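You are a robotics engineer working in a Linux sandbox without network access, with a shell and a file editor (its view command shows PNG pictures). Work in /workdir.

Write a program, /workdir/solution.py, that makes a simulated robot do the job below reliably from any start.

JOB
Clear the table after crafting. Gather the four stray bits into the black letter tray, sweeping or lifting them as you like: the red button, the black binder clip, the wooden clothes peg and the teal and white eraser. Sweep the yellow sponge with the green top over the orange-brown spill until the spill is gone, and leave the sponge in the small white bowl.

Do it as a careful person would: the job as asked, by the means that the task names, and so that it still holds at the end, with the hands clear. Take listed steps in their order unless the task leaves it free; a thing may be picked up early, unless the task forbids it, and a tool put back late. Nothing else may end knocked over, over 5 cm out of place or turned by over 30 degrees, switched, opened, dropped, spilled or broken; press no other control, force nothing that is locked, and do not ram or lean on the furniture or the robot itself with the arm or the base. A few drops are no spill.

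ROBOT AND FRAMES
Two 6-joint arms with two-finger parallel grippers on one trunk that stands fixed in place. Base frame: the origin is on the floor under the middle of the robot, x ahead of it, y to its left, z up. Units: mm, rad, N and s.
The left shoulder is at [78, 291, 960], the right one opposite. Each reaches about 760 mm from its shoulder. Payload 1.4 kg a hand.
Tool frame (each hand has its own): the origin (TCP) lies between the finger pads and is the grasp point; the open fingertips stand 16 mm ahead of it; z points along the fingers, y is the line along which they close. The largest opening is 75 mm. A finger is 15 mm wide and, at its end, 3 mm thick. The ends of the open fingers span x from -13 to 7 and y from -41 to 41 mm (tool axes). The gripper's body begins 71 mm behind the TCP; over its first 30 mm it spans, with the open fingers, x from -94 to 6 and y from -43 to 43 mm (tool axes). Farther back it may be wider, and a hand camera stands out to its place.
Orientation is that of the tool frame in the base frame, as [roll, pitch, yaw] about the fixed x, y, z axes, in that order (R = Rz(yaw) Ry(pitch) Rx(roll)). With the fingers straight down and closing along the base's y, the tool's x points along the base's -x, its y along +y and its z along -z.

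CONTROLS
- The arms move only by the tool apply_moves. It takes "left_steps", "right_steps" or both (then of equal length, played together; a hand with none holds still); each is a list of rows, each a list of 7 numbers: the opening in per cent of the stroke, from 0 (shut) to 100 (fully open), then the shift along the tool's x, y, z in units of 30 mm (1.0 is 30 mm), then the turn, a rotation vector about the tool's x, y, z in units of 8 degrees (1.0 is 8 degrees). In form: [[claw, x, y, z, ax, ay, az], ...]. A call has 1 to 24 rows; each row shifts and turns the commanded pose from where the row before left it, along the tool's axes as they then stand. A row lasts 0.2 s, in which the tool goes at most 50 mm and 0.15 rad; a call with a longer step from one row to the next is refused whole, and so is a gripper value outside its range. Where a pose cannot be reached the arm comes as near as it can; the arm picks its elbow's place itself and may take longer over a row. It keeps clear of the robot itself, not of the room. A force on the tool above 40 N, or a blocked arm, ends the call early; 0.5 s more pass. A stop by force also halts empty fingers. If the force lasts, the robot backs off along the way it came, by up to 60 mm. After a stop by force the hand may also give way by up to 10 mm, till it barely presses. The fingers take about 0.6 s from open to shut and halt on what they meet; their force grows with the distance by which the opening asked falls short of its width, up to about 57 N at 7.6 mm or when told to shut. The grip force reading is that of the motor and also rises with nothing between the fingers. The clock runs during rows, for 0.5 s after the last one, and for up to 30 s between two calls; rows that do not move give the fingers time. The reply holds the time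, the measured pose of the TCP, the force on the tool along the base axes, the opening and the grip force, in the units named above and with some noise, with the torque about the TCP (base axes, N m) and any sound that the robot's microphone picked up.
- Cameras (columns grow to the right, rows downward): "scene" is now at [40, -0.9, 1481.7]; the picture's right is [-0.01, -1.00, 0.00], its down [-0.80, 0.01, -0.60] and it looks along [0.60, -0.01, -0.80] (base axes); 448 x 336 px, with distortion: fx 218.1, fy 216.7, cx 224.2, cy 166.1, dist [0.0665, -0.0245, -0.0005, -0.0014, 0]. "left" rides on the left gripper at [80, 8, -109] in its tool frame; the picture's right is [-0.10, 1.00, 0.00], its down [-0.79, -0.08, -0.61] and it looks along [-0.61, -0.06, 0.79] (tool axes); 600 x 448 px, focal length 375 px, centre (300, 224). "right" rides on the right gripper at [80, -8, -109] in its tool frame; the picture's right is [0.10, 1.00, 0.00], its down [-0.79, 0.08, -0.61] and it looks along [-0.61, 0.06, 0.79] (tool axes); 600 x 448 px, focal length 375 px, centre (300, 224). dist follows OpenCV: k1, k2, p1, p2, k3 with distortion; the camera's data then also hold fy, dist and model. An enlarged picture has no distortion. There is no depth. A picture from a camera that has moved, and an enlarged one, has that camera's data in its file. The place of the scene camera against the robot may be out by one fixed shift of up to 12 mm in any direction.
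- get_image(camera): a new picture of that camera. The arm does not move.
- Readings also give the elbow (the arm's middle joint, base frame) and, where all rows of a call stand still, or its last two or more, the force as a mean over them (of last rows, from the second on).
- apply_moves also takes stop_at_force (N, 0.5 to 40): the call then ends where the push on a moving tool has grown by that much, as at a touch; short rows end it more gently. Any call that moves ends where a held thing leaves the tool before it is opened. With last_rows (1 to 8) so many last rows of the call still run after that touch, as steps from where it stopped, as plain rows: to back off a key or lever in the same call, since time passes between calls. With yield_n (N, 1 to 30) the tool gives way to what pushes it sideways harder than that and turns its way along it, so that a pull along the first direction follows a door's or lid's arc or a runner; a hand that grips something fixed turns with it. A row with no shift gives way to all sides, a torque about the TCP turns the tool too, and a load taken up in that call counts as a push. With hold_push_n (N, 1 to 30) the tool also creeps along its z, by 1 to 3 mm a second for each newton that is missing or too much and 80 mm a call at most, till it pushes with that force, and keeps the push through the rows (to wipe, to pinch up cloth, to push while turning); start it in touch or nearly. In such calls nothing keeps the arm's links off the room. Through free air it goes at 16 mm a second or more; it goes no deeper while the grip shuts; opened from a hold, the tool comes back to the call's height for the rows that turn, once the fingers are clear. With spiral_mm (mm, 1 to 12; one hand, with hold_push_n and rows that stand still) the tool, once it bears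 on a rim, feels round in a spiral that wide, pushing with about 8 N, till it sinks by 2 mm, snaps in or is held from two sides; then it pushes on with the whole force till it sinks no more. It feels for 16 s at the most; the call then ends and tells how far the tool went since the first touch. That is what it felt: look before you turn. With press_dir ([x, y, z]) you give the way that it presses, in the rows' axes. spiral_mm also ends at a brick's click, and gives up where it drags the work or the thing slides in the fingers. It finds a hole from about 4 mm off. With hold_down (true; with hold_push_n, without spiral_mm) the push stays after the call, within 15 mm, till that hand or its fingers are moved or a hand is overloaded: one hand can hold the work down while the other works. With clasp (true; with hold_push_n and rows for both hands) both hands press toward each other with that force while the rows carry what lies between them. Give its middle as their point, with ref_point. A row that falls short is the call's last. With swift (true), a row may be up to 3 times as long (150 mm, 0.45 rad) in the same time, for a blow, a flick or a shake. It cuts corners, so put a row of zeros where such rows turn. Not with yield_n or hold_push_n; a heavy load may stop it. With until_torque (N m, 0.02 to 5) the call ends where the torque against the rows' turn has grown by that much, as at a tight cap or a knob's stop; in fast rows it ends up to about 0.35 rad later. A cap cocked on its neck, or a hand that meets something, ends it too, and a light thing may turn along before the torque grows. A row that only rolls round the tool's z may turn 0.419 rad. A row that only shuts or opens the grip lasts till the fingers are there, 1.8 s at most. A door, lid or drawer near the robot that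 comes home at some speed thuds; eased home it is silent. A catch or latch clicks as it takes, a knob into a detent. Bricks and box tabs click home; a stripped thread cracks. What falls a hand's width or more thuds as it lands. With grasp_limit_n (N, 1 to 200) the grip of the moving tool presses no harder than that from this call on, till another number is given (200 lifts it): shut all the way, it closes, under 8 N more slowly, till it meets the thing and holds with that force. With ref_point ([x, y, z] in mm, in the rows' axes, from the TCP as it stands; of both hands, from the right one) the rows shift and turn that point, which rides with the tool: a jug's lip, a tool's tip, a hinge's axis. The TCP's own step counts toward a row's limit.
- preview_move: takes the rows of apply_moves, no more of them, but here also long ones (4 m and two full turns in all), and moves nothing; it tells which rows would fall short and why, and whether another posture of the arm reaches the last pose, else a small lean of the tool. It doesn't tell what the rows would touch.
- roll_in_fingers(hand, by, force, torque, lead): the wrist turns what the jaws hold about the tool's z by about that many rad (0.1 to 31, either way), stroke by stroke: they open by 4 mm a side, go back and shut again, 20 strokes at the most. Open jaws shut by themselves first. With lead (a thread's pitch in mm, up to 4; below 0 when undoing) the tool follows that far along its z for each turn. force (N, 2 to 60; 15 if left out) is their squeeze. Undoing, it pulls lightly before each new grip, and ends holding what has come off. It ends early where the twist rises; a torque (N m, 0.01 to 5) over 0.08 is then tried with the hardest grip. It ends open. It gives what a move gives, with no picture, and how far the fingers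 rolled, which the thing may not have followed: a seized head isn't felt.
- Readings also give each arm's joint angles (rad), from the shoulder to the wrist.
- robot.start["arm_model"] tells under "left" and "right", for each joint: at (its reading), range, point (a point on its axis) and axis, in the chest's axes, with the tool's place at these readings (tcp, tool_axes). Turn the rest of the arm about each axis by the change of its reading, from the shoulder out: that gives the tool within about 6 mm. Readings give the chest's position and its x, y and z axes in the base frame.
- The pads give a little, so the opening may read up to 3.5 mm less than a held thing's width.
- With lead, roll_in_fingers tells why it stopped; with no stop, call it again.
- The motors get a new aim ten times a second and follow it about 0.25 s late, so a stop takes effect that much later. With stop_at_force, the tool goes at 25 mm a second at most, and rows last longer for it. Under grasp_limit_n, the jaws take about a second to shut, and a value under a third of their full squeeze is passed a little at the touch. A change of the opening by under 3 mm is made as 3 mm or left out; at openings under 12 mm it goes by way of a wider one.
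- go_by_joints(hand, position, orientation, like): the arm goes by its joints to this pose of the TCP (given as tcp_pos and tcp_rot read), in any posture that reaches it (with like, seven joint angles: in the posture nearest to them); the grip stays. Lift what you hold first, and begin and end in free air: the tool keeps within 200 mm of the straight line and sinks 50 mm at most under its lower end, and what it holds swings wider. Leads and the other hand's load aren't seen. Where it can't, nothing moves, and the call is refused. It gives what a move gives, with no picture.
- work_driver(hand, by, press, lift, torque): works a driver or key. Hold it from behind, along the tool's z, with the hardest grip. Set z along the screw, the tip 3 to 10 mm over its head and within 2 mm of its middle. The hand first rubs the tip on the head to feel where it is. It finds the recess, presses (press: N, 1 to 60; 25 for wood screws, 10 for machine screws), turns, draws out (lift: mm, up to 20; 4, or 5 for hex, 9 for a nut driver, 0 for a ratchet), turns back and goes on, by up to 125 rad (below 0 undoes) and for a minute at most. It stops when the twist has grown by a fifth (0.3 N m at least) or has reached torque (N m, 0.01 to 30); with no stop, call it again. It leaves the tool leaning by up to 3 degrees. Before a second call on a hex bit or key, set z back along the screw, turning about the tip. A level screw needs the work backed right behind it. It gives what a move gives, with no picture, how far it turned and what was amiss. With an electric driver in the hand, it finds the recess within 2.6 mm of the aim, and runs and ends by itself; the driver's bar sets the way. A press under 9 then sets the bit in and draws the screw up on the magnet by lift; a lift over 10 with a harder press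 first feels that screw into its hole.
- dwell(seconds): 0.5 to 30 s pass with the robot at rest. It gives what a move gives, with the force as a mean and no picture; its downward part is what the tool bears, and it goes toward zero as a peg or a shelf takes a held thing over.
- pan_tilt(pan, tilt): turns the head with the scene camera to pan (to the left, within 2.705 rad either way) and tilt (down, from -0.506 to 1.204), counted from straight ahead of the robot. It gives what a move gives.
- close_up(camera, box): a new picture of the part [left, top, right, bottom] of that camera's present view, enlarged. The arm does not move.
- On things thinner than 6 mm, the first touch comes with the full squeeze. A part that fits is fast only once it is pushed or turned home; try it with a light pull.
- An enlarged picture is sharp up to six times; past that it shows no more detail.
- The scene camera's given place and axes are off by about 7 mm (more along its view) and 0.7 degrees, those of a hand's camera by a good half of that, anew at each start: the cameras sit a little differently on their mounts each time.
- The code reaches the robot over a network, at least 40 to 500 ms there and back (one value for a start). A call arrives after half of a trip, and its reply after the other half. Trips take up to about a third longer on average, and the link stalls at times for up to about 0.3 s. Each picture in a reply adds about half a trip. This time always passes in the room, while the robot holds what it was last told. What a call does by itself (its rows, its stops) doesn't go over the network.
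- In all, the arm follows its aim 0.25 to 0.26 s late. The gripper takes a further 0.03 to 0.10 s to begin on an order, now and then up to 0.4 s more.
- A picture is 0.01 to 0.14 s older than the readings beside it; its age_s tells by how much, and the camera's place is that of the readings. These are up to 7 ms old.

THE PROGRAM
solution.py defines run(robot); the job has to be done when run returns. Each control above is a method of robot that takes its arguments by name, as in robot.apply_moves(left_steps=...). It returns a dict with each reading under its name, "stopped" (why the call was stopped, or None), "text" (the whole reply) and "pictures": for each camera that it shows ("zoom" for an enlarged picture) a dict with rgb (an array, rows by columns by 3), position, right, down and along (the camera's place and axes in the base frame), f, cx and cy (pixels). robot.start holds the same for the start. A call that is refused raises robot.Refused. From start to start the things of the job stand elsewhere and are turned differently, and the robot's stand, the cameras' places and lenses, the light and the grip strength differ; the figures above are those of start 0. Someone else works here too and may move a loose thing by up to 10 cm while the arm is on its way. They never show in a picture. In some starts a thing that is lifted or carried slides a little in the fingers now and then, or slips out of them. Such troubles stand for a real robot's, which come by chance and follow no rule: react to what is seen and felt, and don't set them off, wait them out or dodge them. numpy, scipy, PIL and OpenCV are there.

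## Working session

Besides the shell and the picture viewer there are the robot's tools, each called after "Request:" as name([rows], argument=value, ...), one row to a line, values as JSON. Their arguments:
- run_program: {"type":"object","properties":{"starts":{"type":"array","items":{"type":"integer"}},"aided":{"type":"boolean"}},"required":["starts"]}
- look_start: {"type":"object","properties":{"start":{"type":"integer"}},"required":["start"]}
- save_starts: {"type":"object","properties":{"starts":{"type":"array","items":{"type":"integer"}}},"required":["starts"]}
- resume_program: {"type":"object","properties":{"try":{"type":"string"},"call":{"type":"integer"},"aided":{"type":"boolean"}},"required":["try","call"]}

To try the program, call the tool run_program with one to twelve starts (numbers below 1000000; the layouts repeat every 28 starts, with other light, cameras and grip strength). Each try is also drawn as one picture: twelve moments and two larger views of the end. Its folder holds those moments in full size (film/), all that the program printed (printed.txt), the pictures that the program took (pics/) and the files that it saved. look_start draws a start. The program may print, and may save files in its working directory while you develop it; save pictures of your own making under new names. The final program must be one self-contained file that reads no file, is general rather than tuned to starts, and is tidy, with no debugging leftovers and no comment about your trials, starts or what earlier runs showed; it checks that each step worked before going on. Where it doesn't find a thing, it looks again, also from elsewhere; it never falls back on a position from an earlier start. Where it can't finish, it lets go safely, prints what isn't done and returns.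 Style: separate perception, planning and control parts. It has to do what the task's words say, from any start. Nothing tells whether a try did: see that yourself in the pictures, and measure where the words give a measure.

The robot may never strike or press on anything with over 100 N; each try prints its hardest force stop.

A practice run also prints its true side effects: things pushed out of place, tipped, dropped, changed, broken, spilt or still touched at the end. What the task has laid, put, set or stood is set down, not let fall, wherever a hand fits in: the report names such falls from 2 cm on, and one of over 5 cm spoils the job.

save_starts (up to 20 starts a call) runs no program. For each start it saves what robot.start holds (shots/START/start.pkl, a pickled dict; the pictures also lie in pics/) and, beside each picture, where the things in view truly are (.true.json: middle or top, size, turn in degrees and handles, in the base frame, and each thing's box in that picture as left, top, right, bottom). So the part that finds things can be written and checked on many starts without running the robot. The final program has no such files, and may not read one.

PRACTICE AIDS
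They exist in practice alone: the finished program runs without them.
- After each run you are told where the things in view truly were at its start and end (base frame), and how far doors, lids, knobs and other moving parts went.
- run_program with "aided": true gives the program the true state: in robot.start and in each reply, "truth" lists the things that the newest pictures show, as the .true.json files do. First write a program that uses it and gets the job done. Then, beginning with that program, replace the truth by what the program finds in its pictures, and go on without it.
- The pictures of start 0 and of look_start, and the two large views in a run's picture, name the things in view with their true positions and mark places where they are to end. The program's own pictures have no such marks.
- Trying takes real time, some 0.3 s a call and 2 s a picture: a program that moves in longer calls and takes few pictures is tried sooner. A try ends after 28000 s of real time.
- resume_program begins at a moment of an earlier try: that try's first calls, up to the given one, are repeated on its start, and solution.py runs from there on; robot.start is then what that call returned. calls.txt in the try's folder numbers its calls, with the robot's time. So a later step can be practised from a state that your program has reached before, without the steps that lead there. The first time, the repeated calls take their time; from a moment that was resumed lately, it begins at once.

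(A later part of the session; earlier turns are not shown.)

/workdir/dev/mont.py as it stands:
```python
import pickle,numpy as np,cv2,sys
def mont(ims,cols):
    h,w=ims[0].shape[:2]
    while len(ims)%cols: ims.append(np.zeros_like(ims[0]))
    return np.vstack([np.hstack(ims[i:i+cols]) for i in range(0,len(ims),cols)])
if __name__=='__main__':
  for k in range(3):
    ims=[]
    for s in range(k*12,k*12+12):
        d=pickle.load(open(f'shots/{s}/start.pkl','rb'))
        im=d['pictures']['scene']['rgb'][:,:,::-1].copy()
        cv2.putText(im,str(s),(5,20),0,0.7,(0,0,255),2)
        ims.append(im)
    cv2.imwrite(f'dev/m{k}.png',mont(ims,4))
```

View /workdir/dev/v1.png

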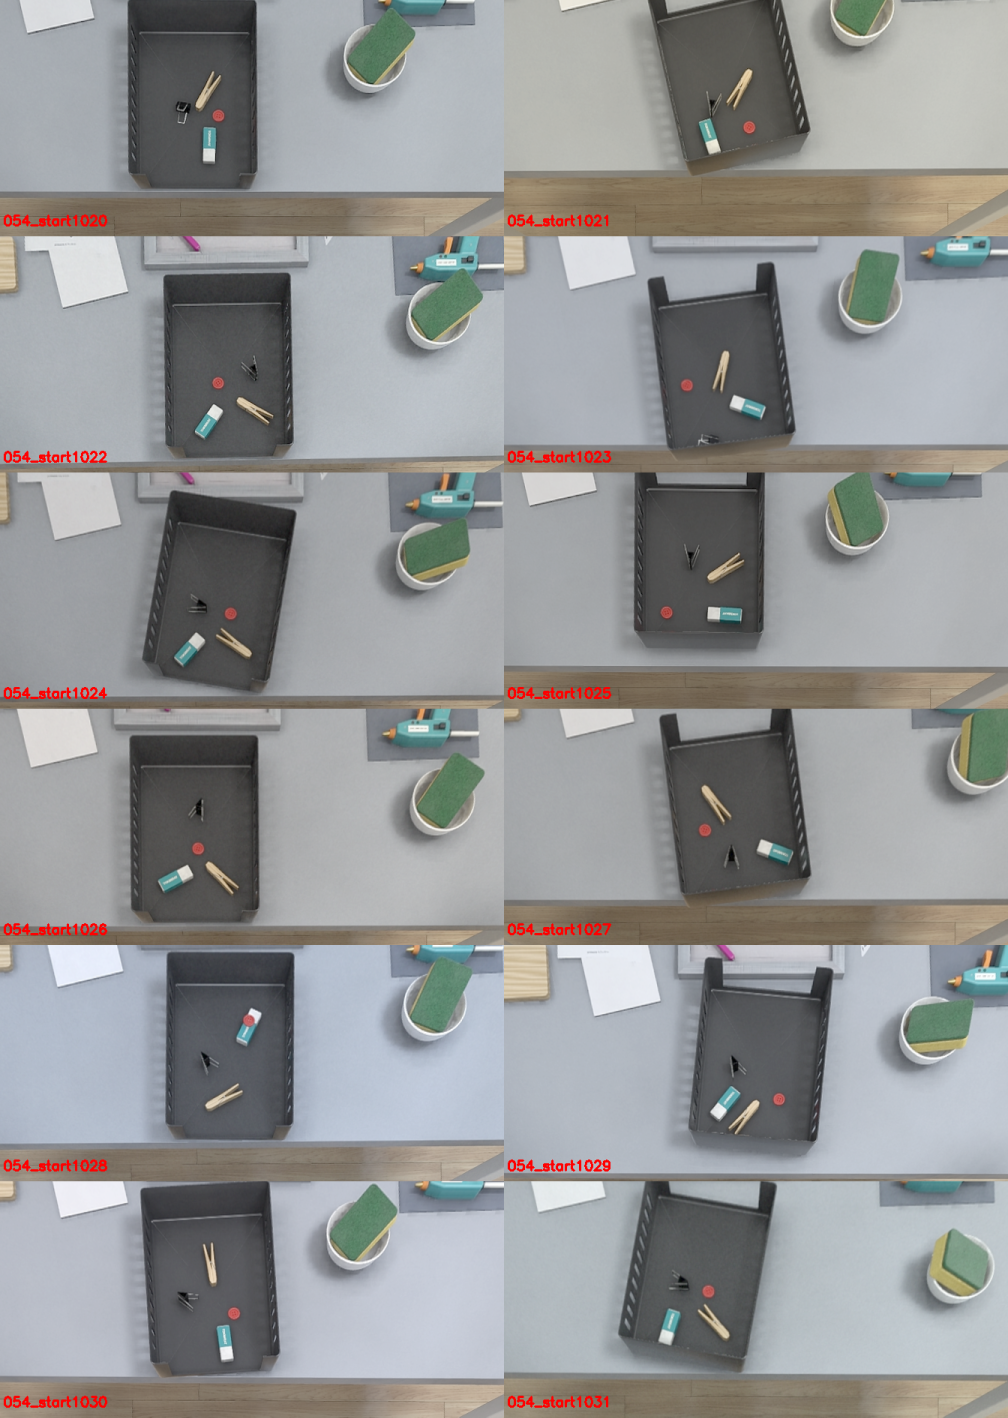

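```bash
cd /workdir; cmp solution.py dev/final_v3.py && echo same; ls runs | tail -14; cat runs/054_start1028/printed.txt; ls runs/054_start1028; ls runs/054_start1028/pics | grep png | tr '\n' ' '; cat dev/pics.py
```

```text
same
053_start336
053_start344
054_start1020
054_start1021
054_start1022
054_start1023
054_start1024
054_start1025
054_start1026
054_start1027
054_start1028
054_start1029
054_start1030
054_start1031
Setback: it has slipped from the fingers.
Setback: the eraser does not stay in one place.
Setback: the button is not where it was seen.
calls.txt
film
film.png
pics
printed.txt
solution.py
000_left.png 000_right.png 000_scene.png 002_scene.png 006_zoom.png 007_zoom.png 008_zoom.png 011_left.png 015_left.png 017_left.png 020_left.png 024_left.png 028_left.png 033_left.png 043_zoom.png 044_zoom.png 045_zoom.png 046_zoom.png 048_zoom.png 049_zoom.png 052_right.png 056_right.png 060_right.png 064_right.png 069_right.png 072_right.png 076_right.png 088_zoom.png 089_zoom.png 090_zoom.png 091_zoom.png 092_zoom.png 093_zoom.png 097_left.png 099_left.png 114_zoom.png 115_zoom.png 116_zoom.png 121_left.png 124_left.png 136_zoom.png 154_left.png 159_left.png 171_zoom.png 188_left.png 192_left.png 195_left.png 198_left.png 201_left.png 206_left.png 212_left.png 215_zoom.png 216_zoom.png 217_zoom.png 231_zoom.png 232_zoom.png 233_zoom.png 236_left.png 243_left.png 248_left.png 259_zoom.png 277_left.png 280_zoom.png 281_zoom.png 282_zoom.png 286_right.png 290_right.png 374_zoom.png 381_zoom.png 395_zoom.png 396_zoom.png 397_zoom.png """pics.py RUN|- cols width [from] : montage of the pictures in a Rec log (index list or slice)"""
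import pickle,numpy as np,cv2,sys,glob
sys.path.insert(0,'/workdir/dev')
from mont import mont
run=sys.argv[1] if sys.argv[1]!='-' else sorted(glob.glob('/workdir/runs/*_start*'))[-1]
L=pickle.load(open(run+'/log.pkl','rb')); cols=int(sys.argv[2]); w=int(sys.argv[3]); h=int(w*.747)
P=[(i,k,p) for i,e in enumerate(L) for k,p in (e[2].get('pictures') or {}).items()]
sel=sys.argv[4]
if ':' in sel:
    a,b=sel.split(':'); P=P[int(a):int(b) if b else None] if a.startswith('-') else [p for p in P if int(a)<=p[0]<=int(b or 9999)]
else: P=[p for p in P if str(p[0]) in sel.split(',')]
ims=[]
for i,k,p in P:
    im=p['rgb'][:,:,::-1]; s=min(w/im.shape[1],h/im.shape[0]); o=np.zeros((h,w,3),np.uint8)
    im=cv2.resize(im,(int(im.shape[1]*s),int(im.shape[0]*s)),interpolation=cv2.INTER_AREA if s<1 else cv2.INTER_CUBIC); o[:im.shape[0],:im.shape[1]]=im
    cv2.putText(o,f"{i} {k}",(4,16),0,0.5,(0,255,255),1); ims.append(o)
cv2.imwrite('/workdir/dev/v.png',mont(ims,cols))
```

```bash
cd /workdir; cat runs/054_start1023/printed.txt; echo ----; cut -c1-150 runs/054_start1028/calls.txt | sed -n 95,230p
```

```text
Setback: it has slipped from the fingers.
----
95 183.8 s apply_moves
96 184.0 s get_image
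97 186.9 s apply_moves
98 189.0 s apply_moves
99 189.2 s get_image
100 192.1 s apply_moves
101 193.5 s apply_moves
102 195.0 s apply_moves
103 197.6 s apply_moves
104 198.7 s apply_moves
105 200.8 s apply_moves
106 201.9 s apply_moves
107 204.5 s apply_moves
108 205.3 s apply_moves
109 205.4 s close_up
110 211.4 s apply_moves
111 213.1 s apply_moves
112 214.5 s apply_moves
113 216.5 s apply_moves
114 217.3 s apply_moves
115 218.2 s apply_moves
116 219.1 s apply_moves
117 219.9 s apply_moves
118 220.8 s apply_moves
119 221.6 s apply_moves
120 222.7 s apply_moves
121 224.5 s apply_moves
122 225.4 s apply_moves
123 230.6 s apply_moves
124 231.5 s apply_moves
125 231.6 s get_image
126 235.2 s apply_moves
127 237.0 s apply_moves
128 239.1 s apply_moves
129 241.1 s apply_moves
130 241.3 s get_image
131 243.3 s apply_moves
132 244.8 s apply_moves
133 246.2 s apply_moves
134 248.9 s apply_moves
135 249.9 s apply_moves
136 252.0 s apply_moves
137 253.1 s apply_moves
138 256.1 s apply_moves
139 256.9 s apply_moves
140 257.1 s close_up
141 263.1 s apply_moves
142 264.8 s apply_moves
143 266.3 s apply_moves
144 267.7 s apply_moves
145 268.6 s apply_moves
146 269.5 s apply_moves
147 270.3 s apply_moves
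148 271.2 s apply_moves
149 272.0 s apply_moves
150 272.9 s apply_moves
151 273.9 s apply_moves
152 275.8 s apply_moves
153 276.6 s apply_moves
154 282.2 s apply_moves
155 283.2 s apply_moves
156 283.4 s get_image
157 286.0 s apply_moves
158 286.9 s apply_moves
159 287.0 s get_image
160 289.0 s apply_moves
161 289.8 s apply_moves
162 290.0 s get_image
163 292.2 s apply_moves
164 293.1 s apply_moves
165 293.2 s get_image
166 295.2 s apply_moves
167 296.1 s apply_moves
168 296.2 s get_image
169 298.5 s apply_moves
170 301.1 s apply_moves
171 303.0 s apply_moves
172 303.2 s get_image
173 306.0 s apply_moves
174 306.9 s apply_moves
175 308.3 s apply_moves
176 309.2 s apply_moves
177 310.0 s apply_moves
178 310.2 s get_image
179 312.4 s apply_moves
180 316.0 s apply_moves
181 316.1 s close_up
182 316.4 s close_up
183 316.6 s close_up
184 324.4 s apply_moves
185 325.2 s apply_moves
186 328.5 s apply_moves
187 329.4 s apply_moves
188 331.2 s apply_moves
189 332.1 s apply_moves
190 333.7 s apply_moves
191 334.8 s apply_moves
192 336.2 s apply_moves
193 337.1 s apply_moves
194 342.1 s apply_moves
195 342.2 s close_up
196 342.4 s close_up
197 342.6 s close_up
198 350.1 s apply_moves
199 353.4 s apply_moves
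200 353.6 s get_image
201 356.0 s apply_moves
202 358.7 s apply_moves
203 360.5 s apply_moves
204 362.7 s apply_moves
205 364.8 s apply_moves
206 364.9 s get_image
207 367.8 s apply_moves
208 369.9 s apply_moves
209 371.9 s apply_moves
210 373.9 s apply_moves
211 374.1 s get_image
212 376.0 s apply_moves
213 377.4 s apply_moves
214 378.9 s apply_moves
215 381.1 s apply_moves
216 382.2 s apply_moves
217 384.3 s apply_moves
218 385.3 s apply_moves
219 387.7 s apply_moves
220 388.6 s apply_moves
221 388.7 s close_up
222 394.8 s apply_moves
223 396.2 s apply_moves
224 397.7 s apply_moves
225 399.1 s apply_moves
226 400.0 s apply_moves
227 400.8 s apply_moves
228 401.7 s apply_moves
229 402.5 s apply_moves
230 403.4 s apply_moves
```

```bash
cd /workdir/dev; cat > m2.py <<'E'
import sys,cv2,numpy as np
from mont import mont
run=sys.argv[1]; cols=int(sys.argv[2]); w=int(sys.argv[3]); h=int(w*.747)
ims=[]
for n in sys.argv[4:]:
    im=cv2.imread(f'{run}/pics/{n}.png'); s=min(w/im.shape[1],h/im.shape[0]); o=np.zeros((h,w,3),np.uint8)
    im=cv2.resize(im,(int(im.shape[1]*s),int(im.shape[0]*s)),interpolation=cv2.INTER_AREA if s<1 else cv2.INTER_CUBIC); o[:im.shape[0],:im.shape[1]]=im
    cv2.putText(o,n,(4,16),0,0.5,(0,255,255),1); ims.append(o)
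cv2.imwrite('/workdir/dev/v.png',mont(ims,cols))
E
python3 m2.py ../runs/054_start1028 4 400 097_left 099_left 114_zoom 121_left 124_left 136_zoom 154_left 159_left 171_zoom 188_left 192_left 195_left 198_left 201_left 206_left 212_left 215_zoom 231_zoom 236_left 243_left 248_left 259_zoom 277_left 395_zoom
```

```text
(no output)
```

View /workdir/dev/v.png

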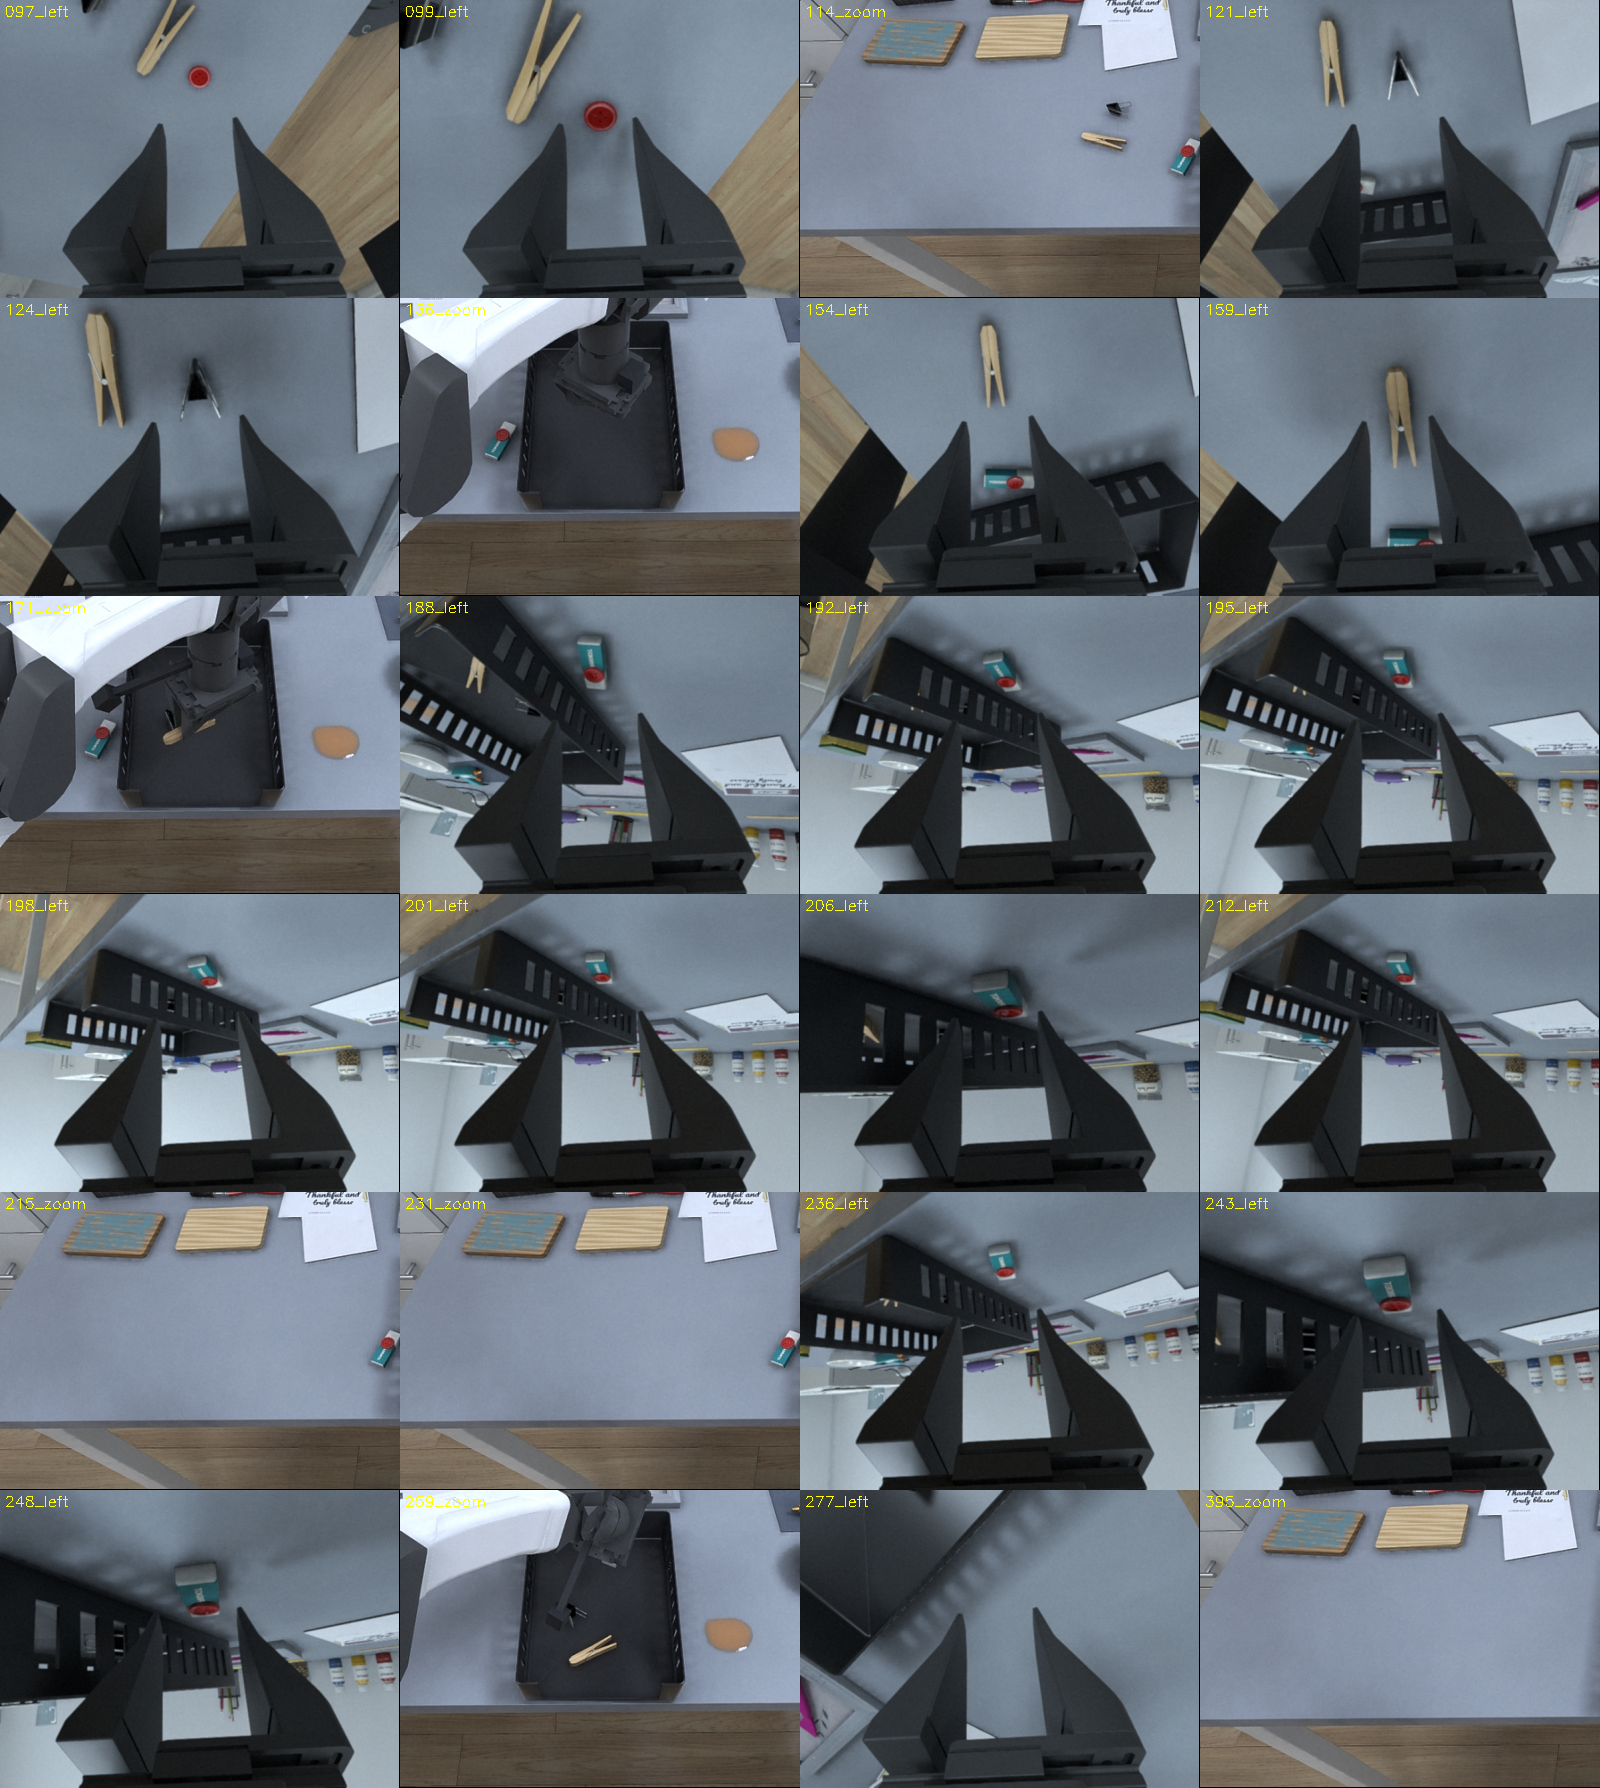

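```bash
cd /workdir/dev; ls ../runs/054_start1023/pics | grep png | tr '\n' ' '; echo; cd /workdir; python3 -c "import ast,sys; ast.parse(open('solution.py').read()); print('parses')"; grep -nE "open\(|pickle|truth|imwrite|imread|np\.load|np\.save" solution.py; grep -niE "#.*(start [0-9]|trial|run [0-9]|earlier run)" solution.py; wc -l solution.py
```

```text
000_left.png 000_right.png 000_scene.png 002_scene.png 006_zoom.png 007_zoom.png 008_zoom.png 011_left.png 015_left.png 017_left.png 020_left.png 025_left.png 029_left.png 032_left.png 044_zoom.png 045_zoom.png 046_zoom.png 047_zoom.png 048_zoom.png 049_zoom.png 052_right.png 056_right.png 060_right.png 063_right.png 068_right.png 071_right.png 075_right.png 088_zoom.png 089_zoom.png 090_zoom.png 091_zoom.png 092_zoom.png 093_zoom.png 098_left.png 100_left.png 111_zoom.png 131_left.png 135_left.png 149_zoom.png 150_zoom.png 151_zoom.png 156_left.png 160_left.png 170_zoom.png 188_left.png 191_left.png 201_zoom.png 218_left.png 220_left.png 222_zoom.png 223_zoom.png 224_zoom.png 229_right.png 232_right.png 322_zoom.png 326_zoom.png 339_zoom.png 340_zoom.png 341_zoom.png 
parses
1897 solution.py
```

View /workdir/runs/054_start1023/film.png

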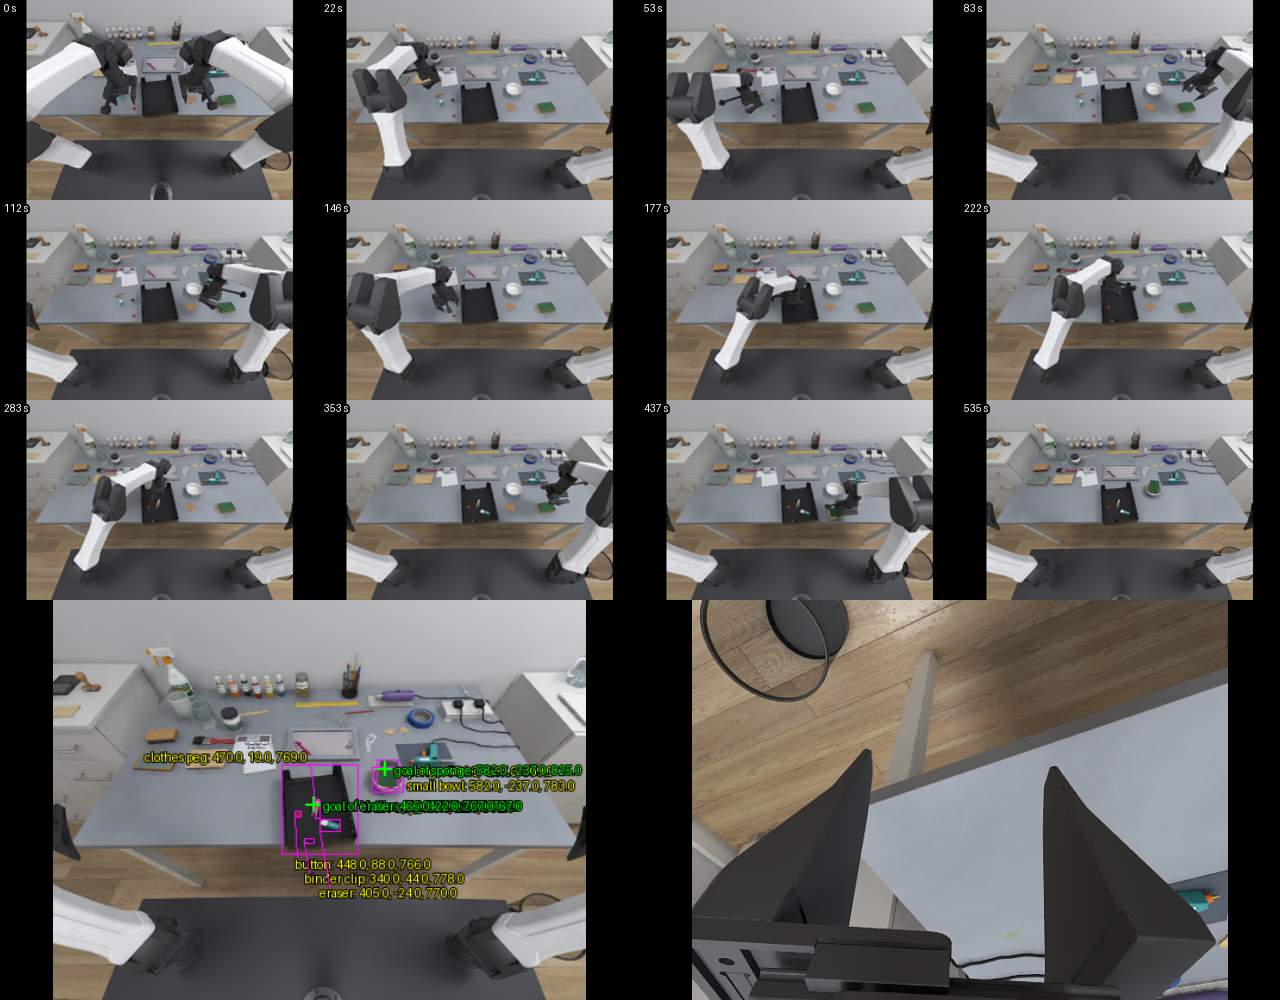

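```bash
cd /workdir/dev; python3 m2.py ../runs/054_start1023 3 520 111_zoom 131_left 135_left 150_zoom 170_zoom 340_zoom
```

```text
(no output)
```

View /workdir/dev/v.png

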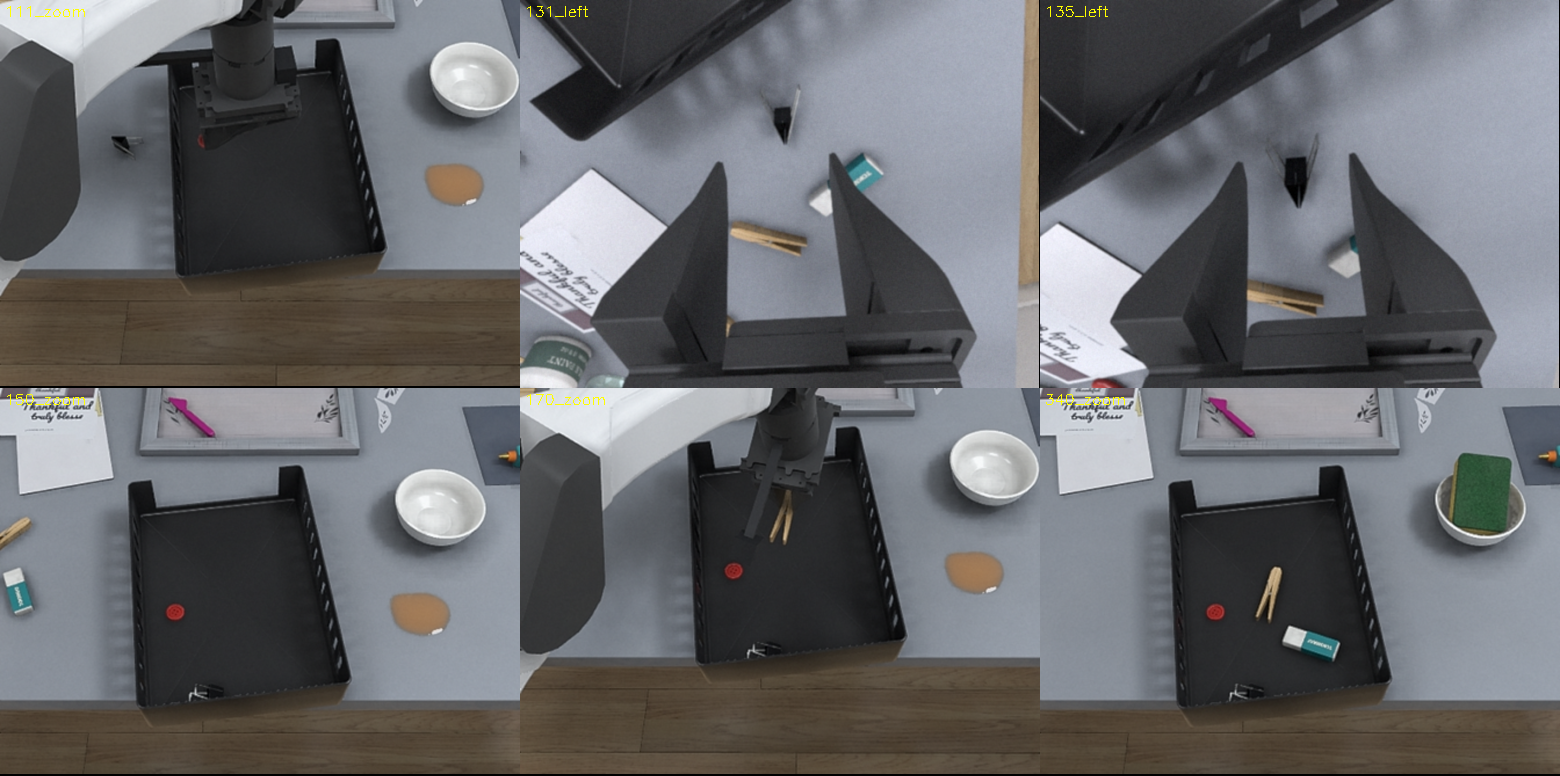

